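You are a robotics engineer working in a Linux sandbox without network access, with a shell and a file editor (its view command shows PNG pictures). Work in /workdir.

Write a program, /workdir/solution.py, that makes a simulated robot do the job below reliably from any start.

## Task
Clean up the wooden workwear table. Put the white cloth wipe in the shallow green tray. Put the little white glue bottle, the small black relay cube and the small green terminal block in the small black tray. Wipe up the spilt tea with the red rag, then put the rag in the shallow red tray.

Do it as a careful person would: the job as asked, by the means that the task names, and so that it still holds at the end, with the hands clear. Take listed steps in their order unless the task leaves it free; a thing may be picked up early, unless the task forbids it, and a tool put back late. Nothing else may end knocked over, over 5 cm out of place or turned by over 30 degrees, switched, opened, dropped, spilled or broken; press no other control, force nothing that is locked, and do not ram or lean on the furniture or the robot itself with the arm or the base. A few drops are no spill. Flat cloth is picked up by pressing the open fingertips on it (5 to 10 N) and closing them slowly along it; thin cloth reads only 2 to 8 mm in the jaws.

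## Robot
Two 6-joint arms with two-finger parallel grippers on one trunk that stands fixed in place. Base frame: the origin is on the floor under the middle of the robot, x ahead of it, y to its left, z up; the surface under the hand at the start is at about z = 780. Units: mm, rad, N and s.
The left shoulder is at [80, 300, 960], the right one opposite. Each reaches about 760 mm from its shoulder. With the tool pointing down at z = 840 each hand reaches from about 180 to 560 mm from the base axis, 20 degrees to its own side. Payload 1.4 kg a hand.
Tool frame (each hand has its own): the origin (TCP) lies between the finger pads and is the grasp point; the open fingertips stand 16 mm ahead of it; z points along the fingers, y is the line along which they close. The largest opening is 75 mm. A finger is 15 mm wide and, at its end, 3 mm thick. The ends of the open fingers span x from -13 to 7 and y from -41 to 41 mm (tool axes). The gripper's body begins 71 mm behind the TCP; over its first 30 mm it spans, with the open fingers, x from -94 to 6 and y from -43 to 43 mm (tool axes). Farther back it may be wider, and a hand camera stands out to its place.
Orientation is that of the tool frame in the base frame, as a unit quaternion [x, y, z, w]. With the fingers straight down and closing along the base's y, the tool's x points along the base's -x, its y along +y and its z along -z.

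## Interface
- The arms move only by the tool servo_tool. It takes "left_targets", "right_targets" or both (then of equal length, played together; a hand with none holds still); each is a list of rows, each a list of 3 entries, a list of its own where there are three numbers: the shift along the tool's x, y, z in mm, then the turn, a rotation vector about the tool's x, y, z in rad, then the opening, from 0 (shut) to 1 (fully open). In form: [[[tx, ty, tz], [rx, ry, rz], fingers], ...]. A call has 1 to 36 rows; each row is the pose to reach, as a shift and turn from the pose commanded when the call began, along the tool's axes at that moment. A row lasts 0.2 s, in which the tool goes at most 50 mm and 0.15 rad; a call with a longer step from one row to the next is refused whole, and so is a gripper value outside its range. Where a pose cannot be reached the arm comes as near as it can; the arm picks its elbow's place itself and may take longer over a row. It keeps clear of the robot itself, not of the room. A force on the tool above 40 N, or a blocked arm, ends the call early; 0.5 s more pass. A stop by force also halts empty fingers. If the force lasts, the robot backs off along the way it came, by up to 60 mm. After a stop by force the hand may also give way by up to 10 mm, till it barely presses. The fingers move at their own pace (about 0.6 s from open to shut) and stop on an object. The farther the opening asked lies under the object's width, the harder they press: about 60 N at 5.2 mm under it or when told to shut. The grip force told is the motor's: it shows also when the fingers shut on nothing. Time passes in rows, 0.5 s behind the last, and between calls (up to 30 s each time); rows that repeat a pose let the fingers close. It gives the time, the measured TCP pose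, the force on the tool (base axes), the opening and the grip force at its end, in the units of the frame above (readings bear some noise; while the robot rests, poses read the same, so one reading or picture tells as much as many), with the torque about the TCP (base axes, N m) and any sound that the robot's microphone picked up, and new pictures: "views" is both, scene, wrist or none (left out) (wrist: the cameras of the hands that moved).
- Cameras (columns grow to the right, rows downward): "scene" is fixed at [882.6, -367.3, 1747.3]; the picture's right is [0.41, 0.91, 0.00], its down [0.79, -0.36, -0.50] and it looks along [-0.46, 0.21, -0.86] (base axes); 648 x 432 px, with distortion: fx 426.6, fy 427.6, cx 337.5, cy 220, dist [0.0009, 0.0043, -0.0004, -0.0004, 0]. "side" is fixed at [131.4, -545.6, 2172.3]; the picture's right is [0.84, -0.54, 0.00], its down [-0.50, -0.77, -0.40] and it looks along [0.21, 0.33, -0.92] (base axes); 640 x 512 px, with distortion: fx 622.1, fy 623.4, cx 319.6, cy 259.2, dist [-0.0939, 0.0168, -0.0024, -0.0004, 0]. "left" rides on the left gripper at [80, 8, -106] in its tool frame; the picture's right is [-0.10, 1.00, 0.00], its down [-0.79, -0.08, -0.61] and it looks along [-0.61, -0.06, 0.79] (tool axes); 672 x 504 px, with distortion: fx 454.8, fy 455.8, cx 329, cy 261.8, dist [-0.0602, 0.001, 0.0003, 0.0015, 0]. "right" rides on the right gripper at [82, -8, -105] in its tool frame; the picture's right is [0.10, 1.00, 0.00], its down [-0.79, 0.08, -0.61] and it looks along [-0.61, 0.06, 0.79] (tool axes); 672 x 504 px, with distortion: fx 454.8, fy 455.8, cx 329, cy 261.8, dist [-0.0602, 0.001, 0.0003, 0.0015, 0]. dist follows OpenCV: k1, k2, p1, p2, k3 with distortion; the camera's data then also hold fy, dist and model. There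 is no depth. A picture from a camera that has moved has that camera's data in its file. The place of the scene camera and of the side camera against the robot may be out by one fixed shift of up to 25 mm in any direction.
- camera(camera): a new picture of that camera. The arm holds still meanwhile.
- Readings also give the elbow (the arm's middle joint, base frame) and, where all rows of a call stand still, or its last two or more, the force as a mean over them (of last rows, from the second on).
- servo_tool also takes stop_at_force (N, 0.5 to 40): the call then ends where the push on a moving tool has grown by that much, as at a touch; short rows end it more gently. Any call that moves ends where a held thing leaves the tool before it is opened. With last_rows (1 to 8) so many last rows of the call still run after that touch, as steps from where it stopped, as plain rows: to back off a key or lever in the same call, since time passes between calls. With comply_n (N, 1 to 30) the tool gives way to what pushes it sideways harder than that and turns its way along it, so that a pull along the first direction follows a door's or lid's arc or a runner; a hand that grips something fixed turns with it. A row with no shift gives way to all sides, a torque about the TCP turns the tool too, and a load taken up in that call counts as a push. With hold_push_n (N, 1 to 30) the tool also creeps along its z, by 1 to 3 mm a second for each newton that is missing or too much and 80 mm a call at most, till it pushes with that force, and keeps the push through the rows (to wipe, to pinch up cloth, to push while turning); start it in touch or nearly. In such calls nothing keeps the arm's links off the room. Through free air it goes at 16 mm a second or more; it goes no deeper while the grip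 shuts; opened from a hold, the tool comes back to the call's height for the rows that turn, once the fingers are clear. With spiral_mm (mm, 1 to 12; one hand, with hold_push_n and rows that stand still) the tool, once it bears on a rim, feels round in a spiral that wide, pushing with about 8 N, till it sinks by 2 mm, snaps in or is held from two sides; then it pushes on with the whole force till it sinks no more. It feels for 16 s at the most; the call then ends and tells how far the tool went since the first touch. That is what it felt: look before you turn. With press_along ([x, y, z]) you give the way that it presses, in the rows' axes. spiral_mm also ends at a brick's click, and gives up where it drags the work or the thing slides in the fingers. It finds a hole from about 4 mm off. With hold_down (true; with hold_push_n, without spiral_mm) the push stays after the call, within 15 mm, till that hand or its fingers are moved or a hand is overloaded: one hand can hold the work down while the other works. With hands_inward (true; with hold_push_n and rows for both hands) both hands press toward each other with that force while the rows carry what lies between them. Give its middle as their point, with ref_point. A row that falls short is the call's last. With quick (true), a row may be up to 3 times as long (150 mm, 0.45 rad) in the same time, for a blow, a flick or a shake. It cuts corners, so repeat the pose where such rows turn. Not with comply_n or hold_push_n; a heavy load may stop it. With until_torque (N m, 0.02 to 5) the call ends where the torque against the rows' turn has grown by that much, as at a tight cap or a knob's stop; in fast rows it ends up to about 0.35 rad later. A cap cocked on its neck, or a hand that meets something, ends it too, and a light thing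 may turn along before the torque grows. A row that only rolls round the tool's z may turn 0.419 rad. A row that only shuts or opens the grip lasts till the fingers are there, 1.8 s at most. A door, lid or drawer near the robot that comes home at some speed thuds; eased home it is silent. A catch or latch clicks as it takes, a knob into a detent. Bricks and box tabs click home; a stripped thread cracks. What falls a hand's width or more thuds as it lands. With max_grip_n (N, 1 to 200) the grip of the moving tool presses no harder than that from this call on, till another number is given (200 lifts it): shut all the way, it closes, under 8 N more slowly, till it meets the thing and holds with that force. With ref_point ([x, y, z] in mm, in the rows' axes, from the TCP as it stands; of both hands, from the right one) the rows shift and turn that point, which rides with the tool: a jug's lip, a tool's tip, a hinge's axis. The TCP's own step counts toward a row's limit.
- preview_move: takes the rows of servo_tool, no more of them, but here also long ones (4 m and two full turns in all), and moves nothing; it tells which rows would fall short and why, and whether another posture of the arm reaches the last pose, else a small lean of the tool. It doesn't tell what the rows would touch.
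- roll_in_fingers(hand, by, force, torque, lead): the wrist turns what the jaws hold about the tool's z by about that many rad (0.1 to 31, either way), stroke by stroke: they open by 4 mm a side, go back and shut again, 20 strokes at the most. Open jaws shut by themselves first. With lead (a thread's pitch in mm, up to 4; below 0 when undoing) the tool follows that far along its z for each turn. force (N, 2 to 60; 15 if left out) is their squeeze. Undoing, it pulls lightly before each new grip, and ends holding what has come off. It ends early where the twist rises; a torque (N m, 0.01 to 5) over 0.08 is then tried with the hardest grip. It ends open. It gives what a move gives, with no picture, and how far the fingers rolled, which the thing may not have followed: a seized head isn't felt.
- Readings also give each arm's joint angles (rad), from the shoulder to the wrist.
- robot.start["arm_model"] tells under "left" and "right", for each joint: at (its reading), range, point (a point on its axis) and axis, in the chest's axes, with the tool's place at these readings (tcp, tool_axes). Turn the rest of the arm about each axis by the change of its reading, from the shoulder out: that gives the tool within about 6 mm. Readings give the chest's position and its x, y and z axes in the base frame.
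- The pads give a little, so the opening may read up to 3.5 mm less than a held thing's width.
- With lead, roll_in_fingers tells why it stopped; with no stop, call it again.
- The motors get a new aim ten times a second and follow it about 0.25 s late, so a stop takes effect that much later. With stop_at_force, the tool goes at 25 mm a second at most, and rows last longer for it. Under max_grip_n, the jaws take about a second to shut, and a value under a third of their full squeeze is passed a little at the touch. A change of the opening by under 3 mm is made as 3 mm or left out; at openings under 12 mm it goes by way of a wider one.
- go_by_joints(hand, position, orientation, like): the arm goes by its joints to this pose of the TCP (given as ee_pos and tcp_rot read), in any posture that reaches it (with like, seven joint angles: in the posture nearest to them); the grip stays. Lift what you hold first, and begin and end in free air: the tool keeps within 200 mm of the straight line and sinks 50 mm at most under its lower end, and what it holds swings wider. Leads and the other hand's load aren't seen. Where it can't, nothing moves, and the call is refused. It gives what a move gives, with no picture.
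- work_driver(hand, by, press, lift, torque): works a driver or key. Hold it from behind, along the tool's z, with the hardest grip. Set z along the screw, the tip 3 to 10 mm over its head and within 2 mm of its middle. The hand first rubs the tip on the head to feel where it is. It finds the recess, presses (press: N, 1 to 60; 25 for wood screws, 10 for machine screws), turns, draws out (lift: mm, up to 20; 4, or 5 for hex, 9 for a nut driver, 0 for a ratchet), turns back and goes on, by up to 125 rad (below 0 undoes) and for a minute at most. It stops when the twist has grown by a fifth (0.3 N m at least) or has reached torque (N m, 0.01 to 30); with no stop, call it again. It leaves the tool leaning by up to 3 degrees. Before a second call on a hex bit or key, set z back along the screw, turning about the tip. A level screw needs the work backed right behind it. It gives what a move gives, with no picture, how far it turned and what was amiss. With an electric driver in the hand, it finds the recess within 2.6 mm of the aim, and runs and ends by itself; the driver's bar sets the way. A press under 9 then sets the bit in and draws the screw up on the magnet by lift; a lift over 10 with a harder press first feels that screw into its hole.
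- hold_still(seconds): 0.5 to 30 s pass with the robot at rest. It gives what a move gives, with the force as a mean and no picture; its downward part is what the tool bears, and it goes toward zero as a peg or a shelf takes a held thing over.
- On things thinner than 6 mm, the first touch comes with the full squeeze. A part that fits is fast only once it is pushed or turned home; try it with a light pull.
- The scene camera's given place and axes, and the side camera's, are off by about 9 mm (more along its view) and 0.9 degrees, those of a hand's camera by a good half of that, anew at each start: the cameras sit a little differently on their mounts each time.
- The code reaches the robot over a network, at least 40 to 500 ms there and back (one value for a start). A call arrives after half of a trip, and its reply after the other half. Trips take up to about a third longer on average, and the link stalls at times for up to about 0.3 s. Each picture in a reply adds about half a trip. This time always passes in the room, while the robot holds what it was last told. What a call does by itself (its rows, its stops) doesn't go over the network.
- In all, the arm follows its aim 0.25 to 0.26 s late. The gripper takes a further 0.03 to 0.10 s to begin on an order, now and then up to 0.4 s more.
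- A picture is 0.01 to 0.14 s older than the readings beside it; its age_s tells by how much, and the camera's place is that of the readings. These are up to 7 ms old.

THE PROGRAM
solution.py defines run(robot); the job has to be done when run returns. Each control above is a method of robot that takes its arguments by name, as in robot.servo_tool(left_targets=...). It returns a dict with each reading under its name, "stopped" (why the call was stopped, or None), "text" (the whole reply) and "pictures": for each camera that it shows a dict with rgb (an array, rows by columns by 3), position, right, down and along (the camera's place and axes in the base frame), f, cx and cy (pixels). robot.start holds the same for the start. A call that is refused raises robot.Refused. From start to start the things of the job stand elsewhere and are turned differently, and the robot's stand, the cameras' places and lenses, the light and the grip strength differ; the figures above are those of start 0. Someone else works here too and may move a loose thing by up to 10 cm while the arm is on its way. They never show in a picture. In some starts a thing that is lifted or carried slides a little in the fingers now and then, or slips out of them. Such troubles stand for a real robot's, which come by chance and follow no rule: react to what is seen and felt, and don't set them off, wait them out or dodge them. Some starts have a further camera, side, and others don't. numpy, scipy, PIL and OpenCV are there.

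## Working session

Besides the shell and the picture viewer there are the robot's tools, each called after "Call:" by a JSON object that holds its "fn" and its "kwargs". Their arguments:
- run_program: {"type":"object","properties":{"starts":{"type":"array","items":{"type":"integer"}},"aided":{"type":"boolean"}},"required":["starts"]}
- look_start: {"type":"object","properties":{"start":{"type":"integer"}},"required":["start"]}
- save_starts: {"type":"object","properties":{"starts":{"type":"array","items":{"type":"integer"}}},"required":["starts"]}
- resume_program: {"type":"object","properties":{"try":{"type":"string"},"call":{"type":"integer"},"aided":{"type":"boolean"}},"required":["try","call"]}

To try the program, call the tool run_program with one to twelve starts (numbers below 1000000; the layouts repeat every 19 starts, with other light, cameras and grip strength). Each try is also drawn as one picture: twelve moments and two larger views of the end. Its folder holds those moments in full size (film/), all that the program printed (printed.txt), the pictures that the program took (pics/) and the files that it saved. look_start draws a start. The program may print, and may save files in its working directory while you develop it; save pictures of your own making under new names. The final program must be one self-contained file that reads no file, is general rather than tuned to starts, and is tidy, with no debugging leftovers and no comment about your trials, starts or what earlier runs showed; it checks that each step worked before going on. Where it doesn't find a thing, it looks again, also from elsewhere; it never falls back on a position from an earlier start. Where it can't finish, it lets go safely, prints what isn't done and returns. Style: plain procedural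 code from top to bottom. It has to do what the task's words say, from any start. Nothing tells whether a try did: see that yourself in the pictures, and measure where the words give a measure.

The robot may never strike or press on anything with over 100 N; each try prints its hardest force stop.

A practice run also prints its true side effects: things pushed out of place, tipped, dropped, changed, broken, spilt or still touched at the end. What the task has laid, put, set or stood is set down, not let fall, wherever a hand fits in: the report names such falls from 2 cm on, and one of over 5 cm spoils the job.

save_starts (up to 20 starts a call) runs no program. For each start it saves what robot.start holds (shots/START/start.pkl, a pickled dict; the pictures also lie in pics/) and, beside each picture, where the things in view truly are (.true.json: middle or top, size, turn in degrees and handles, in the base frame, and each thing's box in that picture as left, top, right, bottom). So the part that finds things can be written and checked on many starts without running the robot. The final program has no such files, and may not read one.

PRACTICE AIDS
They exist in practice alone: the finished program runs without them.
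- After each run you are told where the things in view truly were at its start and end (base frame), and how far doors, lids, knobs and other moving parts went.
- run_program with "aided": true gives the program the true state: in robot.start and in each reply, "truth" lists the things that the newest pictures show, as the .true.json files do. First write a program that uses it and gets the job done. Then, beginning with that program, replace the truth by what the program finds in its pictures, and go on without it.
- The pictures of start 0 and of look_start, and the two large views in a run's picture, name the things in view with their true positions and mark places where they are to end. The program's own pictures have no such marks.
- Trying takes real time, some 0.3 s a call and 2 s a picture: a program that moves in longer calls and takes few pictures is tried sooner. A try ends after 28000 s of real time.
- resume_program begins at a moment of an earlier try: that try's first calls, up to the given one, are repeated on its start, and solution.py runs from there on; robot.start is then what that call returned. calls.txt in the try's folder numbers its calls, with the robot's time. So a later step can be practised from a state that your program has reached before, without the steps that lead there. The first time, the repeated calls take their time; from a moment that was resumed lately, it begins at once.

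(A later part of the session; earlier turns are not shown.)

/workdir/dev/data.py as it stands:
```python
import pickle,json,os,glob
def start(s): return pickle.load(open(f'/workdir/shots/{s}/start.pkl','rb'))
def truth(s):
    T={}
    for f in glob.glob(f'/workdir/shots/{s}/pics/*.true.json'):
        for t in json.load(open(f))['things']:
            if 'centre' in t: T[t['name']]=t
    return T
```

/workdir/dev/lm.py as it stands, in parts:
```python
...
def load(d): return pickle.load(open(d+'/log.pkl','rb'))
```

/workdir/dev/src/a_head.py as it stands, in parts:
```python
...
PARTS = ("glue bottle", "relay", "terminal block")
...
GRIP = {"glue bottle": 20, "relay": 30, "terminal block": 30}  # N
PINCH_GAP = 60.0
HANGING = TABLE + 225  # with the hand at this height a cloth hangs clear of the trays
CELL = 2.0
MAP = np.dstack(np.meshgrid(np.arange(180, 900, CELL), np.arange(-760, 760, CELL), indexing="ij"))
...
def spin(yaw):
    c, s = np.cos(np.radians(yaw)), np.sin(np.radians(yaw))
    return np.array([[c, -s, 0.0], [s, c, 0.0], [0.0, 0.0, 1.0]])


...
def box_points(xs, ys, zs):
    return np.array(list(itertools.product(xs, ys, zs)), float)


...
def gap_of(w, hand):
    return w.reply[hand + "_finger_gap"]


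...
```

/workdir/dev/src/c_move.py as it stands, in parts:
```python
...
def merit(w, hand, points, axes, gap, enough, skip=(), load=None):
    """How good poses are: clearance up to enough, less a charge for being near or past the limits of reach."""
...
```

```bash
cd /workdir; cat dev/src/d_job.py
```

```text
# ---------------------------------------------------------------- the small parts

def hold_of(thing, point, heading, pitch):
    """How a part sits in the tool frame once the pads have shut on it and squared it up."""
    quarter = 90 * round((thing.yaw - heading) / 90)
    ahead = (thing.place - point) @ spin(heading)[:, 0]
    body = make_thing(thing.name, (ahead, 0, thing.place[2] - point[2]), quarter, thing.rest)
    axes, corners = attitude(0, pitch), np.vstack(pieces_of(body))
    width = np.ptp(corners[:, 1])
    shell = box_points(*[np.linspace(lo, hi, 3) for lo, hi in zip(corners.min(axis=0), corners.max(axis=0))])
    if thing.name == "glue bottle":
        shell = corners[::3]
    return SimpleNamespace(name=thing.name, rest=thing.rest, quarter=quarter, pitch=pitch, width=width,
                           least_gap=width / 3, points=shell @ axes, foot=body.place @ axes, up=UP @ axes,
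                           taken_from=thing)


def plan_setting(w, load):
    """The best pose for setting a held part down in the black tray: (merit, point, axes)."""
    tray = w.things["black tray"]
    upright = load.name == "glue bottle" and not any(load.rest)
    roll, pitch, side = combinations(range(-75, 76, 15), range(0, 56, 5), (0,) if upright else (-15, 0, 15))
    axes = attitude(azimuth("right", tray.place) + roll, pitch, side)
    tilt = np.degrees(np.arccos(np.clip((axes @ load.up)[:, 2], -1, 1)))
    axes, tilt, pitch = (a[tilt < (3 if upright else 19)] for a in (axes, tilt, pitch))
    shell = np.vstack(hand_pieces("right", load.width)[:2] + [load.points])
    offsets = np.c_[-(axes @ load.foot)[:, :2], TRAY_FLOOR - (axes[:, 2] @ shell.T).min(axis=1)]
    slots = box_points(np.linspace(-42, 42, 11), np.linspace(-22, 22, 5), (0,)) @ spin(tray.yaw).T
    points = (tray.place + slots[:, None] + offsets).reshape(-1, 3)
    axes = np.tile(axes, (len(slots), 1, 1))
    score = merit(w, "right", points, axes, load.width + 14, 12, [load.name], load)
    score += np.minimum(spare_reach(w, "right", points + 55 * UP, axes) + 12, 0)
    score -= np.tile(0.12 * tilt + 0.04 * pitch, len(slots))
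    if load.name != PARTS[-1]:  # leave the middle and the near side free for what is still to come
        ahead, aside, _ = (slots @ spin(azimuth("right", tray.place))).T
        score += np.repeat((0.16 if upright else 0.04) * ahead + 0.12 * abs(aside), len(offsets))
    best = score.argmax()
    return score[best], points[best], axes[best]


def plan_grasp(w, thing):
    """The pose for taking a part that serves best both here and at the tray."""
    upright = thing.name == "glue bottle" and not any(thing.rest)
    if upright:
        heading, pitch, side = combinations(azimuth("right", thing.place) + np.arange(-105, 106, 15),
                                            range(0, 56, 5), (0,))
        cost, sides = 0.03 * abs(heading - azimuth("right", thing.place)), np.zeros(len(heading))
    else:
        quarter, skew, pitch, side = combinations(range(4), (-12, 0, 12), range(0, 41, 10), (-14, -7, 0, 7, 14))
        heading, sides = thing.yaw + 90 * quarter + skew, quarter % 2
        width = np.where(sides, *thing.size[:2])
        cost = 0.25 * abs(skew) + 0.35 * abs(side) + np.where(width > 52, 500, 0.3 * (width - width.min()))
        cost += 10 * sides * (thing.name == "relay")  # its blades stand out of one end
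    axes = attitude(heading, pitch, side)
    if upright:
        points = thing.place + 50 * UP - axes @ (-5, 0, 0)
    else:
        points = thing.place - axes @ (-2, 0, 7)
        points[:, 2] = thing.place[2] + 2 - (axes[:, 2] @ np.vstack(hand_pieces("right", 60)[:2]).T).min(axis=1)
    score = np.minimum(*[merit(w, "right", points - back * axes[..., 2], axes, FULL_GAP, 18, [thing.name])
                         for back in (0, 45)]) - cost
    options = []
    for kind in set(zip(pitch, sides)):
        best = np.argmax(np.where((pitch == kind[0]) & (sides == kind[1]), score, -np.inf))
        if score[best] > score.max() - 20:
            setting = plan_setting(w, hold_of(thing, points[best], heading[best], pitch[best]))
            options.append((0.7 * score[best] + setting[0], best))
    best = max(options)[1]
    if spare_reach(w, "right", points[best], axes[best]) < -8:
        raise RuntimeError("it lies out of reach")
    return SimpleNamespace(point=points[best], axes=axes[best], heading=heading[best], pitch=pitch[best])


def check_place(w, thing, grasp):
    """Look at a part from the hand again and shift the grasp with it; raises if it is no longer there."""
    found = sight(w, look(w, "right"), thing.name)
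    if found:
        note(w, found.thing)
    round_ = thing.name == "glue bottle" and not any(thing.rest)
    if (not found or np.linalg.norm(found.thing.place - thing.place) > 22 or any(found.thing.rest) != any(thing.rest)
            or (not round_ and abs(wrap(found.thing.yaw - thing.yaw, 180)) > 15)):
        raise RuntimeError("it is not where it was seen")
    grasp.point = grasp.point + found.thing.place - thing.place
    return found.thing


def take_part(w, thing):
    """Pick up a part with the right hand, looking again on the way down."""
    grasp = plan_grasp(w, thing)
    back = -grasp.axes[:, 2]
    w.opening["right"] = 1.0
    travel(w, "right", grasp.point + 60 * back, grasp.axes)
    settle(w, "right", grasp.point + 60 * back, grasp.axes, 6)
    thing = check_place(w, thing, grasp)
    settle(w, "right", grasp.point + 15 * back, grasp.axes, 4, step=10, stop_at_force=12)
    thing = check_place(w, thing, grasp)
    settle(w, "right", grasp.point, grasp.axes, 2.5, step=5, stop_at_force=10)
    if np.linalg.norm(reading(w, "right")[0] - grasp.point) > 9:
        raise RuntimeError("the fingers don't get down to it")
    load = hold_of(thing, reading(w, "right")[0], grasp.heading, grasp.pitch)
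    set_fingers(w, "right", load.width + 6, rows=4)
    set_fingers(w, "right", 0, max_grip_n=GRIP[thing.name])
    if abs(gap_of(w, "right") - load.width) > 7:
        set_fingers(w, "right", FULL_GAP, rows=3)
        raise RuntimeError("the fingers didn't shut on it as they should")
    w.load["right"] = load
    rise(w, "right", grasp.point[2] + 45, step=12)


def set_part(w):
    """Carry the held part to the black tray and set it down inside."""
    load = w.load["right"]
    survey(w, ["black tray"], ("scene", "side"))
    tray = w.things["black tray"]
    found = sight(w, look_at(w, "right", tray.place + 20 * UP, 290, (20, 16)), "black tray")
    if found:
        note(w, found.thing)
    _, point, axes = plan_setting(w, load)
    travel(w, "right", point + 62 * UP, axes)
    settle(w, "right", point + 55 * UP, axes, 4)
    tray = w.things["black tray"]
    sight(w, look(w, "right"), "black tray")
    survey(w, ["black tray"], ("scene", "side"))
    if w.things["black tray"] is not tray:
        raise RuntimeError("the black tray has moved")
    settle(w, "right", point + 14 * UP, axes, 4, step=8, stop_at_force=10)
    if touch_down(w, "right", point, axes, 4) > 15:
        raise RuntimeError("it meets something above the tray's floor")
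    here, axes = hand_pose(w, "right")
    heading = np.degrees(np.arctan2(-axes[0, 1], axes[1, 1]))
    set_fingers(w, "right", gap_of(w, "right") + 14, rows=4)
    note(w, make_thing(load.name, (*(here + axes @ load.foot)[:2], TABLE + TRAY_FLOOR), heading + load.quarter, load.rest))
    rise(w, "right", here[2] + 70, step=10)


def in_black_tray(w, name):
    look_at(w, "right", w.things["black tray"].place + 10 * UP, 280)
    look(w, "scene")
    return True


def recover(w, hand):
    """After a trouble, take the hand up clear of things; fingers that hold nothing open a little first."""
    if not w.load[hand] and gap_of(w, hand) < 35:
        set_fingers(w, hand, gap_of(w, hand) + 15)
    if reading(w, hand)[0][2] < 900:
        rise(w, hand, min(reading(w, hand)[0][2] + 70, 910), step=15)


def put_part(w, name):
    """Bring a part into the black tray; tells whether it is seen to lie there."""
    for _ in range(7):
        try:
            if not w.load["right"]:
                survey(w, [n for n in TRAYS + PARTS if n not in w.done], ("scene",))
                thing = locate(w, "right", name)
                if not thing:
                    return False
                take_part(w, thing)
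            set_part(w)
            if in_black_tray(w, name):
                return True
        except RuntimeError as trouble:
            print(f"{name}: {trouble}; trying again")
            recover(w, "right")
    return False


# ---------------------------------------------------------------- cloth and tea

def plan_pinch(w, hand, cloth):
    """A pose for pinching a cloth near its middle; the fingers close along a folded one, to catch both layers."""
    folded = cloth.size[0] > 1.5 * cloth.size[1]
    skew, flip, pitch, along, across = combinations(range(-20, 21, 10) if folded else range(-90, 90, 15), (-90, 90),
                                                    range(-10, 41, 10), (-20, -10, 0, 10, 20), (-10, 0, 10))
    heading = cloth.yaw + flip + skew
    axes = attitude(heading, pitch)
    points = cloth.place + np.c_[along, across, np.full(len(along), 2.0)] @ spin(cloth.yaw).T - axes @ (0, 0, 15)
    score = merit(w, hand, points, axes, PINCH_GAP, 28, [cloth.name])
    score -= 0.3 * abs(pitch) + 0.25 * np.hypot(along, across) + 0.2 * abs(skew) * folded
    best = np.argmax(score - 0.02 * abs(wrap(heading - azimuth(hand, cloth.place))))
    return points[best], axes[best]


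def press(w, hand, force):
    """The servo's options for keeping a push straight down."""
    return {"hold_push_n": force, "press_along": (-UP @ hand_pose(w, hand)[1]).tolist()}


def take_cloth(w, hand, cloth):
    """Press the open fingertips on a cloth, close them slowly along it and lift it till it hangs."""
    point, axes = plan_pinch(w, hand, cloth)
    w.opening[hand] = PINCH_GAP / FULL_GAP
    travel(w, hand, point + 90 * UP, axes)
    settle(w, hand, point + 90 * UP, axes, 8)
    settle(w, hand, point + 18 * UP, axes, 6, step=12, stop_at_force=14)
    look(w, hand)
    if touch_down(w, hand, point, axes, 5) > 20:
        raise RuntimeError("the fingers don't get down to it")
    set_fingers(w, hand, PINCH_GAP, rows=3, **press(w, hand, 7))
    set_fingers(w, hand, 0, rows=12, max_grip_n=200, **press(w, hand, 7))
    set_fingers(w, hand, 0)
    w.load[hand] = SimpleNamespace(name=cloth.name, least_gap=0.5, taken_from=cloth)
    rise(w, hand, TABLE + 70, step=10)
    rise(w, hand, HANGING, step=20)


def lay_cloth(w, hand, tray_name):
    """Lower the hanging cloth into the middle of a tray and let go of it."""
    load = w.load[hand]
    survey(w, [tray_name], ("scene", "side"))
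    tray = w.things[tray_name]
    heading = tray.yaw + (90 if load.name == "wipe" else 0)
    heading = azimuth(hand, tray.place) + wrap(heading - azimuth(hand, tray.place), 180)
    axes = attitude(heading)
    travel(w, hand, (*tray.place[:2], HANGING), axes)
    look(w, hand)
    survey(w, [tray_name], ("scene", "side"))
    if w.things[tray_name] is not tray:
        raise RuntimeError(f"the {tray_name} has moved")
    go(w, hand, tray.place + 90 * UP, axes, step=14)
    settle(w, hand, tray.place + 40 * UP, axes, 6, step=10, stop_at_force=10)
    set_fingers(w, hand, 32, rows=3)
    rise(w, hand, TABLE + 150, step=15)
    look_at(w, hand, tray.place + 10 * UP, 340)
    look(w, "scene")


def put_wipe(w):
    for _ in range(5):
        try:
            if not w.load["right"]:
                locate(w, "right", "glue bottle")
                cloth = locate(w, "right", "wipe")
                if not cloth:
                    return False
                take_cloth(w, "right", cloth)
            lay_cloth(w, "right", "green tray")
            return True
        except RuntimeError as trouble:
            print(f"wipe: {trouble}; trying again")
            recover(w, "right")
    return False


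def mop(w, wet):
    """Draw the rag to and fro over the wet points, in lanes that run round the left arm's axis."""
    middle = np.r_[wet.mean(axis=0), TABLE]
    frame = spin(azimuth("left", middle))
    local = (wet - middle[:2]) @ frame[:2, :2]
    low, high = local.min(axis=0) - (8, 50), local.max(axis=0) + (8, 50)
    axes = lean_to_reach(w, "left", (middle + frame @ (high[0] + 20, 0, 17))[None], attitude([azimuth("left", middle)]))[0]
    path = []
    for k, lane in enumerate(np.linspace(low[0], high[0], int((high[0] - low[0]) / 20) + 2)):
        stroke = box_points((lane,), np.linspace(low[1], high[1], 30)[::(-1) ** k], (0,)) @ frame.T
        stroke += middle - axes @ (0, 0, 15) + 4 * UP
        path.append(stroke[clearance(w, "left", stroke, np.tile(axes, (len(stroke), 1, 1)), 5) > 15])
    path = np.vstack(path)
    travel(w, "left", (*path[0, :2], HANGING - 40), axes)
    settle(w, "left", path[0] + 25 * UP, axes, 8, step=16)
    touch_down(w, "left", path[0], axes, 4)
    corners = [np.linspace(a, b, int(np.linalg.norm(b - a) / 4) + 1, endpoint=False) for a, b in zip(path, path[1:])]
    for part in np.array_split(np.vstack(corners), 3):
        part[:, 2] = reading(w, "left")[0][2]
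        follow(w, "left", part, np.tile(axes, (len(part), 1, 1)), step=20, **press(w, "left", 3))
    rise(w, "left", TABLE + 70, step=15)
    rise(w, "left", HANGING - 40, step=20)


def do_tea(w):
    tea = locate(w, "left", "tea")
    for _ in range(5):
        try:
            if not w.load["left"]:
                survey(w, TRAYS + ("rag",))
                cloth = locate(w, "left", "rag")
                take_cloth(w, "left", cloth)
            mop(w, MAP[tea.patch])
            travel(w, "left", (*w.load["left"].taken_from.place[:2], HANGING), attitude(0))
            look(w, "scene")
            look_at(w, "right", tea.place, 330)
            park(w, "right")
            lay_cloth(w, "left", "red tray")
            return True
        except RuntimeError as trouble:
            print(f"rag: {trouble}; trying again")
            recover(w, "left")
    return False


# ---------------------------------------------------------------- the job

def new_world(robot):
    start = robot.start
    return SimpleNamespace(
        robot=robot, reply=start, things={}, last_seen={}, done=[], cast={}, table=np.ones(MAP.shape[:2], bool),
        droop={hand: np.zeros(3) for hand in ARM_AXIS}, mount={hand: [] for hand in ARM_AXIS},
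        load={hand: None for hand in ARM_AXIS}, opening={hand: 1.0 for hand in ARM_AXIS},
        correction={camera: (np.zeros(3), np.eye(3)) for camera in start["pictures"] if camera not in ARM_AXIS})


def run(robot):
    w = new_world(robot)
    pictures = {c: p for c, p in robot.start["pictures"].items()}
    calibrate(w, pictures)
    outline_table(w, make_view(w, "scene", pictures["scene"]))
    survey(w, list(COLOUR), ("scene", "side"), pictures)
    park(w, "left")
    if put_wipe(w):
        w.done.append("wipe")
    for name in PARTS:
        if put_part(w, name):
            w.done.append(name)
    park(w, "right")
    do_tea(w)
    park(w, "left")
```

```bash
cd /workdir; ls runs; cat dev/t7.py; cat dev/t1.py
```

```text
002_start0
003_start1
003_start2
003_start3
003_start4
from t1 import *
NAME.update(wipe='white wipe',rag='shop rag')
def eul(hand,p,a): return Rotation.from_matrix(spin(-azimuth(hand,p))@a*(-1,1,-1)).as_euler('ZYX',degrees=True)*(1,-1,1)
def one(s):
    d=start(s);T=truth(s);w=new_world(SimpleNamespace(start=d));o=f'{s:2d} '
    for n in SHAPE: t=T[NAME[n]];w.things[n]=make_thing(n,(*t['centre'][:2],780),t['yaw'])
    t0=time.time();o+='r%.0f '%np.linalg.norm((w.things['black tray'].place-ARM_AXIS['right'])[:2])
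    c=SimpleNamespace(name='wipe',place=np.r_[T['white wipe']['centre'][:2],780],yaw=0,size=np.array([200,100,5]))
    p,a=plan_pinch(w,'right',c);o+=f"wipe {(p-c.place)[:2].round()} {eul('right',p,a).round()} c{clearance(w,'right',p[None],a[None],60)[0]:.0f}"
    for n in PARTS:
        th=w.things[n];g=plan_grasp(w,th);L=hold_of(th,g.point,g.heading,g.pitch);sc,p,a=plan_setting(w,L);tr=w.things['black tray']
        o+=f"\n      {n[:5]} G{eul('right',g.point,g.axes).round()} w{L.width:.0f} c{clearance(w,'right',g.point[None],g.axes[None],75,[n])[0]:.0f} s{spare_reach(w,'right',g.point,g.axes):.0f} | P{eul('right',p,a).round()} tilt{np.degrees(np.arccos(min(1,(a@L.up)[2]))):.0f} c{clearance(w,'right',p[None],a[None],L.width+14,[n],L)[0]:.0f} s{spare_reach(w,'right',p,a):.0f} slot{((p+a@L.foot-tr.place)@spin(azimuth('right',tr.place)))[:2].round()}"
        note(w,make_thing(n,(*(p+a@L.foot)[:2],783),np.degrees(np.arctan2(-a[0,1],a[1,1]))+L.quarter,L.rest))
    return o+' t%.1f'%(time.time()-t0)
import multiprocessing as mp
for o in mp.Pool(2).imap(one,range(19)): print(o)
import sys,time; sys.path.insert(0,'/workdir/dev')
import os; os.environ['OMP_NUM_THREADS']='1'
from data import *; from lm import mont,lab
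exec(''.join(open('/workdir/dev/src/'+f).read() for f in ('a_head.py','b_see.py','c_move.py','d_job.py')))
np.set_printoptions(precision=1,suppress=True,linewidth=200)
NAME={'black tray':'black parts tray','green tray':'green pass tray','red tray':'red reject tray','glue bottle':'glue bottle','relay':'relay','terminal block':'four-way terminal block'}
def draw(img,view,pieces,col):
    m=silhouette(view,pieces);img[m&~morph(m,cv2.MORPH_ERODE,1)]=col
if __name__=='__main__':
  ims=[]
  for s in map(int,sys.argv[1:]):
    d=start(s);T=truth(s);w=new_world(SimpleNamespace(start=d))
    for c in('scene','right','left'):
        t0=time.time();w.things={};v=make_view(w,c,d['pictures'][c]);img=v.rgb.copy();img[v.hidden&~morph(v.hidden,cv2.MORPH_ERODE,1)]=(0,128,255)
        for n in TRAYS+PARTS:
            f=sight(w,v,n)
            if f:
                t=T[NAME[n]];print(s,c,n,(f.thing.place-t['centre'])[:2],round(wrap(f.thing.yaw-t['yaw'],180),1),f.thing.rest,'fit %.2f shown %.2f wood %.2f solid %.2f'%(f.fit,f.shown,f.wood,f.solid),f.nudge[2:5])
                if f.fit>.6 and f.wood>.3:w.things[n]=f.thing
                draw(img,nudge_view(v,f.nudge),pieces_of(f.thing),(255,255,0))
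        print('   t',round(time.time()-t0,1),w.mount.get(c));ims.append(lab(img,str(s)))
  mont(ims,3,'/workdir/dev/m.png')
```

View /workdir/start0/pics/000_scene.png

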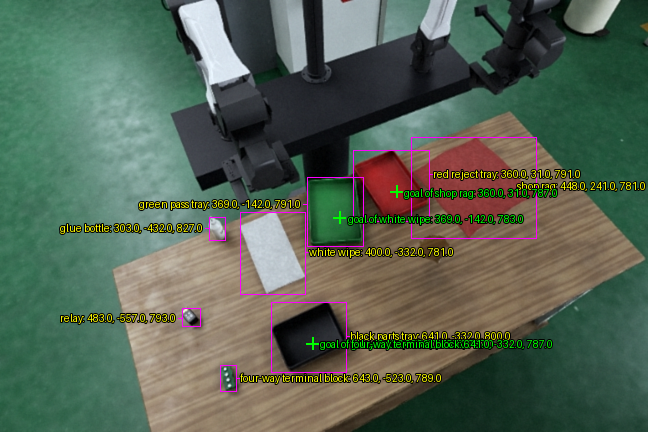

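```bash
cd /workdir/dev; time python3 t7.py; cat exlib.py | head -60; cat lm.py data.py mp.py; ls ../runs/003_start1 | head -30; cat ../runs/003_start1/calls.txt | head -20
```

```text
 0 r582 wipe [0. 0.] [95. -0.  0.] c51
      glue  G[-46.  35.   0.] w28 c28 s62 | P[-13.  35.  -0.] tilt0 c13 s23 slot[ 12. -25.]
      relay G[52. 30.  0.] w22 c52 s51 | P[-63.  25.  15.] tilt14 c7 s14 slot[10. 26.]
      termi G[18. 40.  0.] w22 c27 s17 | P[ 0. 40. -0.] tilt0 c-1 s76 slot[-11.  -1.] t1.5
 1 r605 wipe [0. 0.] [87. -0.  0.] c50
      glue  G[-30.  40.   0.] w28 c25 s64 | P[-2. 40. -0.] tilt0 c12 s15 slot[21. 17.]
      relay G[-6. 40. -0.] w22 c27 s95 | P[ 63.  30. -15.] tilt16 c8 s14 slot[ -6. -35.]
      termi G[-64.  40.   7.] w22 c27 s21 | P[-15.  40. -15.] tilt11 c1 s25 slot[-14.  -2.] t1.6
 2 r660 wipe [0. 0.] [87. -0.  0.] c50
      glue  G[-0. 55. -0.] w28 c19 s52 | P[ 1. 55.  0.] tilt0 c11 s14 slot[ 21. -17.]
      relay G[-67.  40.   0.] w22 c27 s28 | P[-33.  45.  15.] tilt12 c3 s7 slot[ 8. 32.]
      termi G[26. 40. -0.] w22 c27 s71 | P[15. 50. -0.] tilt10 c0 s35 slot[-14.   2.] t0.6
 3 r564 wipe [0. 3.] [ 87. -10.   0.] c34
      glue  G[-0. 35. -0.] w28 c38 s87 | P[-1. 35.  0.] tilt0 c12 s25 slot[31. 12.]
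      relay G[-77.  30.   0.] w22 c52 s27 | P[ 32.  25. -15.] tilt14 c11 s59 slot[-20. -19.]
      termi G[24. 30.  0.] w22 c52 s53 | P[44. 30.  0.] tilt0 c-1 s31 slot[-16.  18.] t2.0
 4 r610 wipe [0. 0.] [87. -0.  0.] c52
      glue  G[ 0. 45. -0.] w28 c44 s99 | P[-13.  45.  -0.] tilt0 c12 s18 slot[ 29. -18.]
      relay G[ 90.  40. -14.] w22 c17 s23 | P[-47.  30.  15.] tilt16 c12 s27 slot[-16.  23.]
      termi G[-33.  30.   0.] w22 c52 s30 | P[ 59.  30. -15.] tilt13 c-0 s30 slot[-21.  13.] t1.4
 5 r563 wipe [0. 0.] [87. -0.  0.] c52
      glue  G[-0. 35. -0.] w28 c63 s77 | P[-29.  35.  -0.] tilt0 c17 s14 slot[ 29. -17.]
      relay G[-3. 10.  0.] w22 c30 s61 | P[-32.  20.   0.] tilt10 c12 s14 slot[-22.  13.]
      termi G[72. 40. -7.] w22 c29 s8 | P[58. 40. -0.] tilt0 c-0 s32 slot[-16.  22.] t2.2
 6 r665 wipe [0. 0.] [79. -0.  0.] c51
      glue  G[-61.  55.  -0.] w28 c19 s32 | P[13. 55.  0.] tilt0 c13 s15 slot[12. 25.]
      relay G[76. 40.  0.] w22 c27 s28 | P[-12.  50.   0.] tilt10 c3 s8 slot[ 10. -34.]
      termi G[85. 40.  0.] w22 c27 s18 | P[ 1. 45.  0.] tilt5 c-1 s14 slot[-11.  -8.] t0.5
 7 r572 wipe [0. 0.] [86. -0.  0.] c51
      glue  G[-91.  30.   0.] w28 c5 s7 | P[-1. 30.  0.] tilt0 c16 s13 slot[15.  8.]
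      relay G[-14.  30.   0.] w22 c52 s84 | P[ 32.  20. -15.] tilt17 c11 s37 slot[-24. -26.]
      termi G[78. 20.  0.] w22 c74 s32 | P[-1. 20. -0.] tilt0 c-1 s15 slot[-25.  11.] t2.2
 8 r556 wipe [0. 0.] [87. -0.  0.] c52
      glue  G[-15.  30.  -0.] w28 c19 s78 | P[-13.  30.   0.] tilt0 c12 s14 slot[ 26. -21.]
      relay G[-30.  30.  -0.] w22 c52 s66 | P[-48.  20.  15.] tilt17 c11 s53 slot[-19.  30.]
      termi G[ 92.  20. -14.] w22 c61 s7 | P[ 61.  30. -15.] tilt17 c3 s58 slot[-7. -9.] t2.6
 9 r598 wipe [0. 0.] [87. -0.  0.] c46
      glue  G[-0. 40.  0.] w28 c34 s94 | P[ 2. 40. -0.] tilt0 c13 s26 slot[ 17. -22.]
      relay G[52. 40.  7.] w22 c24 s45 | P[-63.  30.  15.] tilt16 c7 s13 slot[ 2. 35.]
      termi G[-47.  20.  -0.] w22 c74 s19 | P[-1. 30.  0.] tilt10 c1 s22 slot[-13.   5.] t1.6
10 r605 wipe [0. 0.] [79. -0.  0.] c52
      glue  G[-61.  45.  -0.] w28 c44 s38 | P[16. 45.  0.] tilt0 c13 s25 slot[ 24. -14.]
      relay G[-62.  40.  -0.] w22 c27 s43 | P[-63.  30.  15.] tilt16 c10 s14 slot[-6. 27.]
      termi G[-4. 30. -0.] w48 c52 s33 | P[ 31.  25. -15.] tilt14 c3 s16 slot[-18. -13.] t1.5
11 r612 wipe [0. 0.] [86. -0.  0.] c52
      glue  G[-76.  45.   0.] w28 c13 s12 | P[-14.  45.   0.] tilt0 c16 s13 slot[ 31. -12.]
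      relay G[-15.  20.   0.] w22 c28 s73 | P[-32.  25.  15.] tilt15 c10 s14 slot[-20.  19.]
      termi G[-59.  40.   0.] w22 c27 s51 | P[17. 40.  0.] tilt0 c-1 s37 slot[ -8. -21.] t1.3
12 r632 wipe [0. 0.] [87. -0.  0.] c50
      glue  G[-15.  55.  -0.] w28 c19 s54 | P[30. 55.  0.] tilt0 c12 s15 slot[25. -4.]
      relay G[42. 40.  0.] w22 c21 s71 | P[-16.  30.  15.] tilt16 c10 s4 slot[-23.  15.]
      termi G[ 1. 40. -0.] w22 c27 s80 | P[32. 40.  0.] tilt0 c-1 s14 slot[-20. -19.] t0.8
13 r589 wipe [0. 0.] [77. -0.  0.] c33
      glue  G[-61.  40.  -0.] w28 c32 s39 | P[-1. 40. -0.] tilt0 c14 s19 slot[33.  8.]
      relay G[ 2. 30.  0.] w22 c52 s83 | P[16. 25. -0.] tilt5 c12 s15 slot[-24.  -6.]
      termi G[ 7. -0.  0.] w22 c60 s21 | P[-76.   5.  15.] tilt16 c-0 s12 slot[-27.   4.] t1.8
14 r584 wipe [0. 0.] [87. -0.  0.] c47
      glue  G[-0. 35.  0.] w28 c43 s77 | P[-13.  35.   0.] tilt0 c13 s19 slot[ 15. -23.]
      relay G[-44.  30.   0.] w22 c52 s68 | P[-79.  25.  15.] tilt14 c9 s4 slot[ 6. 35.]
      termi G[-83.  20.   0.] w22 c43 s21 | P[-1. 35. -0.] tilt15 c2 s57 slot[-12.   7.] t1.9
15 r653 wipe [0. 0.] [87. -0.  0.] c52
      glue  G[-45.  55.  -0.] w28 c19 s59 | P[14. 55.  0.] tilt0 c16 s13 slot[24.  7.]
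      relay G[-57.  40.  -0.] w22 c27 s53 | P[16. 40. -0.] tilt0 c10 s5 slot[-16.  -4.]
      termi G[ 8. 40.  0.] w22 c27 s84 | P[14. 40.  0.] tilt0 c-2 s36 slot[-46.  10.] t0.7
16 r589 wipe [0. 0.] [87. -0.  0.] c33
      glue  G[-30.  45.  -0.] w28 c44 s82 | P[43. 45.  0.] tilt0 c13 s14 slot[17. 29.]
      relay G[-55.  20.   0.] w22 c74 s19 | P[ 64.  20. -15.] tilt14 c10 s14 slot[ -8. -34.]
      termi G[83. 20.  0.] w22 c74 s28 | P[-46.  20.  15.] tilt14 c1 s15 slot[-9.  6.] t1.8
17 r657 wipe [0. 0.] [79. -0.  0.] c39
      glue  G[-61.  55.  -0.] w28 c19 s32 | P[ 2. 55. -0.] tilt0 c14 s22 slot[ 16. -22.]
      relay G[ 8. 40.  0.] w22 c27 s90 | P[ 42.  50. -15.] tilt15 c2 s14 slot[14. 38.]
      termi G[-6. 40. -0.] w22 c27 s98 | P[-1. 50. -0.] tilt10 c1 s43 slot[-13.   6.] t0.7
18 r546 wipe [0. 0.] [-85.  -0.   0.] c64
      glue  G[ 0. 30. -0.] w28 c50 s75 | P[-28.  30.   0.] tilt0 c17 s16 slot[ 26. -21.]
      relay G[77. 30.  0.] w22 c38 s32 | P[-48.  20.  15.] tilt17 c11 s55 slot[-19.  30.]
      termi G[-78.  20.   7.] w22 c69 s35 | P[ 61.  15. -15.] tilt15 c2 s45 slot[-7. -9.] t3.0
import numpy as np,pickle,time,cv2
from scipy.spatial.transform import Rotation as Ro
np.set_printoptions(precision=1,suppress=True,linewidth=200)
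DOWN=np.diag([-1.,1,-1])
AX={'left':np.array([60.,300]),'right':np.array([60.,-300])}
G={'log':[]}
def ori(yaw,pitch=0,side=0):
    return Ro.from_euler('ZYX',[yaw,-pitch,side],degrees=True).as_matrix()@DOWN
def az(h,p): return np.degrees(np.arctan2(p[1]-AX[h][1],p[0]-AX[h][0]))
def meas(h): r=G['r']; return np.array(r[h+'_ee_pos']),Ro.from_quat(r[h+'_tcp_rot']).as_matrix()
def init(robot):
    G['robot']=robot;G['r']=robot.start
    G['cmd']={h:meas(h) for h in AX};G['grip']={h:min(1,robot.start[h+'_finger_gap']/74.9) for h in AX}
    note('start',robot.start)
def note(tag,r):
    G['log'].append((tag,{k:v for k,v in r.items()},dict(G['cmd'])))
def save(): pickle.dump(G['log'],open('log.pkl','wb'))
def show(h,tag=''):
    r=G['r'];p,R=meas(h);c,C=G['cmd'][h]
    print(f"{tag:14s} t={r['t']:.1f} pos",p,'err',p-c,np.degrees(Ro.from_matrix(R@C.T).as_rotvec()),'F',r[h+'_ft_force'],'gap',r[h+'_finger_gap'],r[h+'_finger_force'],'stop',r['stopped'])
def move(h,p=None,R=None,grip=None,step=30,hold=0,n=None,tag='',**kw):
    p0,R0=G['cmd'][h]
    p=p0 if p is None else np.array(p,float);R=R0 if R is None else R
    rv=Ro.from_matrix(R0.T@R).as_rotvec();d=R0.T@(p-p0)
    g0=G['grip'][h];g=g0 if grip is None else grip
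    if n is None: n=int(max(1,np.ceil(np.linalg.norm(d)/step),np.ceil(np.linalg.norm(rv)/0.12)))
    rows=[[(d*(i+1)/n).tolist(),(rv*(i+1)/n).tolist(),float(g0+(g-g0)*(i+1)/n)] for i in range(n)]
    rows+=[rows[-1]]*hold
    r=G['robot'].servo_tool(**{h+'_targets':rows},**kw)
    G['r']=r;G['cmd'][h]=(p,R);G['grip'][h]=g
    note(tag,r);show(h,tag)
    if r['stopped'] or 'hold_push_n' in kw:
        print('   TEXT',[l for l in r['text'].split('\n') if not l.startswith(('left_','right_','chest'))])
        G['cmd'][h]=meas(h)
    return r
def cam(c,tag=''):
    r=G['robot'].camera(camera=c);note(tag,r);return r
def truth(r=None):
    r=r or G['robot'].start
    return r.get('truth')
def things(r=None):
    return {t['name']:t for t in (r or G['robot'].start)['truth'] if 'centre' in t}
def layout():
    T=things();b=T['black parts tray']['centre']
    L=[(641,-332),(627,-90),(714,-211),(611,-179),(666,-231),(617,-215),(708,-152),(588,-80),(616,-317),(647,-187),(649,-160),(656,-162),(662,-107),(635,-171),(622,-143),(711,-246),(620,-119),(700,-152),(588,-162)]
    return int(np.argmin([np.hypot(b[0]-x,b[1]-y) for x,y in L]))
def reset(h,p=None,R=None,tag='reset'):
    m,M=meas(h);p=m if p is None else np.array(p,float);R=M if R is None else R
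    r=G['robot'].go_by_joints(hand=h,position=p.tolist(),orientation=Ro.from_matrix(R).as_quat().tolist())
    G['r']=r;G['cmd'][h]=(p,R);note(tag,r);show(h,tag)
def path(h,pts,tag='',**kw):
    p0,R0=G['cmd'][h]
    rows=[[(R0.T@(np.array(p)-p0)).tolist(),[0,0,0],float(G['grip'][h])] for p in pts]
    r=G['robot'].servo_tool(**{h+'_targets':rows},**kw)
    G['r']=r;G['cmd'][h]=(np.array(pts[-1],float),R0);note(tag,r);show(h,tag)
    if r['stopped'] or 'hold_push_n' in kw: G['cmd'][h]=meas(h)
def pinch(h,xy,R,grip=1,push=7):
    move(h,[xy[0],xy[1],900],R,grip=grip,step=40,tag='over')
    move(h,[xy[0],xy[1],815],tag='near')
    move(h,[xy[0],xy[1],770],step=5,stop_at_force=5,tag='touch')
import sys,pickle; sys.path.insert(0,'/workdir/dev')
from mont import *
from truepose import proj
# crop helper on logs
def crop(p,c,half=260,out=300):
    u=proj(p,[c])[0];s=half*p['f']/np.linalg.norm(np.array(c)-p['position'])
    M=np.array([[out/2/s,0,out/2-u[0]*out/2/s],[0,out/2/s,out/2-u[1]*out/2/s]])
    return cv2.warpAffine(p['rgb'],M,(out,out),flags=cv2.INTER_CUBIC)
def lab(i,t): i=np.ascontiguousarray(i);cv2.putText(i,t,(3,16),0,.55,(255,255,0),2);return i
def load(d): return pickle.load(open(d+'/log.pkl','rb'))
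import pickle,json,os,glob
def start(s): return pickle.load(open(f'/workdir/shots/{s}/start.pkl','rb'))
def truth(s):
    T={}
    for f in glob.glob(f'/workdir/shots/{s}/pics/*.true.json'):
        for t in json.load(open(f))['things']:
            if 'centre' in t: T[t['name']]=t
    return T
import sys,glob,os; sys.path.insert(0,'/workdir/dev')
from mont import *
# usage: mp.py rundir cols scale name1 name2 ...
d=sys.argv[1];cols=int(sys.argv[2]);sc=float(sys.argv[3]);ims=[]
for n in sys.argv[4:]:
    for f in sorted(glob.glob(f'{d}/pics/{n}*.png')):
        i=cv2.imread(f)[...,::-1].copy();cv2.putText(i,os.path.basename(f)[:-4],(5,22),0,.7,(255,255,0),2);ims.append(i)
mont(ims,cols,'/workdir/dev/m.png',sc)
calls.txt
film
film.png
log.pkl
pics
printed.txt
solution.py
1 2.4 s servo_tool
2 3.8 s servo_tool
3 5.0 s servo_tool
4 6.9 s servo_tool
5 8.3 s servo_tool
6 21.9 s servo_tool
7 23.3 s servo_tool
8 24.1 s go_by_joints
9 25.9 s servo_tool
10 26.1 s camera
11 28.1 s servo_tool
12 28.3 s camera
13 29.6 s servo_tool
14 33.0 s servo_tool
15 35.0 s servo_tool
16 36.8 s servo_tool
17 39.4 s servo_tool
18 39.5 s camera
19 41.3 s servo_tool
20 42.5 s servo_tool
real	0m16.354s
user	0m27.870s
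sys	0m2.200s
```

```bash
cd /workdir/dev; python3 - <<'E'
import re
s=open('src/d_job.py').read()
s=s.replace('''    slots = box_points(np.linspace(-42, 42, 11), np.linspace(-22, 22, 5), (0,)) @ spin(tray.yaw).T
''','''    slots = box_points(np.linspace(-44, 44, 17), np.linspace(-24, 24, 9), (0,)) @ spin(tray.yaw).T
''')
s=s.replace('''    score = merit(w, "right", points, axes, load.width + 14, 12, [load.name], load)
''','''    last = load.name == PARTS[-1]
    score = merit(w, "right", points, axes, load.width + LET_GO, 14 if last else 7, [load.name], load)
''')
s=s.replace('''    if load.name != PARTS[-1]:  # leave''','''    if not last:  # leave''')
s=s.replace('''(0.16 if upright else 0.04) * ahead + 0.12 * abs(aside)''','''(0.25 if upright else 0.12) * ahead + 0.25 * abs(aside)''')
s=s.replace('''points[:, 2] = thing.place[2] + 2 - (axes''','''points[:, 2] = thing.place[2] + max(2, thing.size[2] - 18) - (axes''')
s=s.replace('gap_of(w, "right") + 14, rows=4','gap_of(w, "right") + LET_GO, rows=4')
open('src/d_job.py','w').write(s)
s=open('src/a_head.py').read()
s=s.replace('PINCH_GAP = 60.0\n','PINCH_GAP = 60.0\nLET_GO = 10.0  # how far the fingers open to release a part\n')
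open('src/a_head.py','w').write(s)
E
sed -i 's/L.width+14/L.width+LET_GO/' t7.py; time python3 t7.py | grep -v wipe | cut -c1-130
```

```text
      glue  G[-46.  35.   0.] w28 c28 s62 | P[ 3. 35.  0.] tilt0 c8 s12 slot[ 26. -32.]
      relay G[52. 30.  0.] w22 c58 s49 | P[ 72.  35. -15.] tilt14 c7 s16 slot[16. 39.]
      termi G[18. 40.  0.] w22 c27 s17 | P[ 0. 40.  0.] tilt0 c6 s71 slot[-6. -0.] t3.9
      glue  G[-45.  55.  -0.] w28 c19 s55 | P[43. 55.  0.] tilt0 c8 s15 slot[28. 29.]
      relay G[-6. 40. -0.] w22 c33 s94 | P[ 49.  30. -15.] tilt16 c7 s17 slot[ -2. -42.]
      termi G[-64.  40.   7.] w22 c27 s21 | P[-30.  30.  15.] tilt16 c9 s26 slot[-11.   6.] t4.1
      glue  G[-0. 55. -0.] w28 c19 s52 | P[ 2. 55.  0.] tilt0 c8 s9 slot[ 26. -24.]
      relay G[-67.  40.   0.] w22 c33 s27 | P[ 43.  50. -15.] tilt15 c6 s14 slot[11. 31.]
      termi G[26. 40. -0.] w22 c27 s71 | P[29. 45. -0.] tilt5 c0 s14 slot[-26.  11.] t1.5
      glue  G[-0. 35. -0.] w28 c38 s87 | P[13. 35. -0.] tilt0 c7 s16 slot[37. 27.]
      relay G[-77.  20.   0.] w22 c54 s33 | P[-73.  20.  15.] tilt14 c7 s31 slot[ -2. -26.]
      termi G[24. 30.  0.] w22 c52 s53 | P[30. 30.  0.] tilt0 c3 s56 slot[-30.   2.] t5.6
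      glue  G[ 0. 50. -0.] w28 c31 s108 | P[-27.  50.  -0.] tilt0 c7 s19 slot[ 31. -33.]
      relay G[ 90.  20. -14.] w22 c20 s26 | P[-34.  25.  15.] tilt15 c6 s17 slot[-20.  41.]
      termi G[-33.  40.  -0.] w22 c27 s64 | P[ 61.  35. -15.] tilt13 c9 s20 slot[-3. -5.] t3.6
      glue  G[-0. 35. -0.] w28 c63 s77 | P[-27.  35.   0.] tilt0 c7 s12 slot[ 32. -33.]
      relay G[-3. 10.  0.] w22 c30 s60 | P[-48.  10.  15.] tilt15 c7 s20 slot[-19.  32.]
      termi G[72. 40. -7.] w22 c29 s8 | P[ 61.  35. -15.] tilt13 c6 s59 slot[ -1. -13.] t6.0
      glue  G[-61.  55.  -0.] w28 c19 s32 | P[-3. 55.  0.] tilt0 c7 s11 slot[19. 32.]
      relay G[76. 40.  0.] w22 c33 s28 | P[  3.  50. -15.] tilt15 c8 s13 slot[  5. -39.]
      termi G[85. 40.  0.] w22 c27 s18 | P[-0. 45.  0.] tilt5 c2 s9 slot[-6.  0.] t1.4
      glue  G[-91.  30.   0.] w28 c5 s7 | P[-3. 30.  0.] tilt0 c9 s4 slot[23. 26.]
      relay G[-14.  30.   0.] w22 c58 s82 | P[-28.  35.   0.] tilt5 c8 s47 slot[ -6. -24.]
      termi G[78. 20.  0.] w22 c74 s32 | P[31. 20. -0.] tilt0 c2 s22 slot[-40.  -8.] t5.9
      glue  G[-30.  40.   0.] w28 c41 s73 | P[-42.  40.   0.] tilt0 c7 s23 slot[ 26. -37.]
      relay G[-30.  30.  -0.] w22 c58 s65 | P[42. 30. -0.] tilt0 c6 s29 slot[-6. 36.]
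      termi G[-88.  10.  14.] w22 c25 s9 | P[ 46.  15. -15.] tilt15 c6 s26 slot[ -3. -13.] t7.1
      glue  G[-15.  45.  -0.] w28 c31 s88 | P[17. 45.  0.] tilt0 c7 s24 slot[ 31. -26.]
      relay G[52. 30.  7.] w22 c25 s51 | P[-3. 35. 15.] tilt14 c6 s12 slot[14. 43.]
      termi G[-47.  30.  -0.] w22 c52 s48 | P[15. 35.  0.] tilt5 c8 s33 slot[-7.  4.] t4.5
      glue  G[-61.  55.  -0.] w28 c19 s31 | P[-42.  55.   0.] tilt0 c6 s12 slot[ 31. -32.]
      relay G[-62.  40.  -0.] w22 c33 s43 | P[-49.  30.  15.] tilt16 c8 s22 slot[-8. 42.]
      termi G[ 87.  30. -14.] w22 c54 s7 | P[ 46.  30. -15.] tilt13 c9 s21 slot[-2. -8.] t4.2
      glue  G[-76.  45.   0.] w28 c13 s12 | P[-13.  45.  -0.] tilt0 c6 s8 slot[ 37. -27.]
      relay G[-15.  20.   0.] w22 c30 s71 | P[-32.  30.  15.] tilt17 c8 s13 slot[ 1. 19.]
      termi G[-59.  40.   0.] w22 c27 s51 | P[-15.  35. -15.] tilt13 c5 s22 slot[-37.  -5.] t3.7
      glue  G[-15.  55.  -0.] w28 c19 s54 | P[-13.  55.  -0.] tilt0 c7 s17 slot[ 42. -19.]
      relay G[42. 30.  0.] w22 c21 s56 | P[-16.  40.  15.] tilt16 c7 s12 slot[14. 16.]
      termi G[ 1. 30. -0.] w22 c52 s54 | P[-14.  40. -15.] tilt16 c8 s13 slot[-24. -14.] t2.4
      glue  G[-61.  45.  -0.] w28 c30 s36 | P[13. 45.  0.] tilt0 c8 s27 slot[40. 23.]
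      relay G[ 2. 40.  0.] w22 c33 s100 | P[-44.  40.  -0.] tilt0 c7 s20 slot[ -1. -19.]
      termi G[ 7. 20.  0.] w22 c74 s57 | P[15. 25. -0.] tilt5 c4 s28 slot[-35.   3.] t5.2
      glue  G[ 0. 40. -0.] w28 c31 s86 | P[18. 40.  0.] tilt0 c7 s22 slot[ 29. -29.]
      relay G[-44.  40.   0.] w22 c33 s67 | P[-64.  30.  15.] tilt16 c7 s16 slot[12. 41.]
      termi G[-83.  30.   0.] w22 c28 s22 | P[-0. 25.  0.] tilt5 c8 s11 slot[-13.   4.] t5.4
      glue  G[-45.  55.  -0.] w28 c19 s59 | P[13. 55. -0.] tilt0 c7 s4 slot[34. 22.]
      relay G[-57.  40.  -0.] w22 c33 s53 | P[ 16.  45. -15.] tilt12 c10 s17 slot[  5. -17.]
      termi G[ 8. 40.  0.] w22 c27 s84 | P[29. 50.  0.] tilt10 c4 s33 slot[-21.  13.] t1.9
      glue  G[-30.  50.   0.] w28 c31 s72 | P[43. 50. -0.] tilt0 c9 s15 slot[30. 27.]
      relay G[-55.  30.  -0.] w22 c58 s41 | P[ 64.  20. -15.] tilt17 c7 s11 slot[ -7. -47.]
      termi G[83. 20.  0.] w22 c74 s28 | P[-45.  25.  15.] tilt15 c8 s27 slot[-5.  3.] t4.6
      glue  G[-61.  55.  -0.] w28 c19 s32 | P[ 2. 55. -0.] tilt0 c8 s13 slot[ 25. -28.]
      relay G[ 8. 40.  0.] w22 c33 s89 | P[-3. 50. 15.] tilt15 c7 s10 slot[16. 38.]
      termi G[-6. 40. -0.] w22 c27 s98 | P[15. 45.  0.] tilt5 c4 s13 slot[-7.  4.] t1.7
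      glue  G[ 0. 30. -0.] w28 c50 s75 | P[-27.  30.  -0.] tilt0 c7 s16 slot[ 27. -37.]
      relay G[77. 30.  0.] w22 c41 s32 | P[42. 30.  0.] tilt0 c6 s40 slot[-6. 36.]
      termi G[-78.  20.   7.] w22 c69 s35 | P[ 61.  20. -15.] tilt14 c7 s51 slot[ -3. -13.] t7.9
real	0m43.675s
user	1m19.466s
sys	0m1.221s
```

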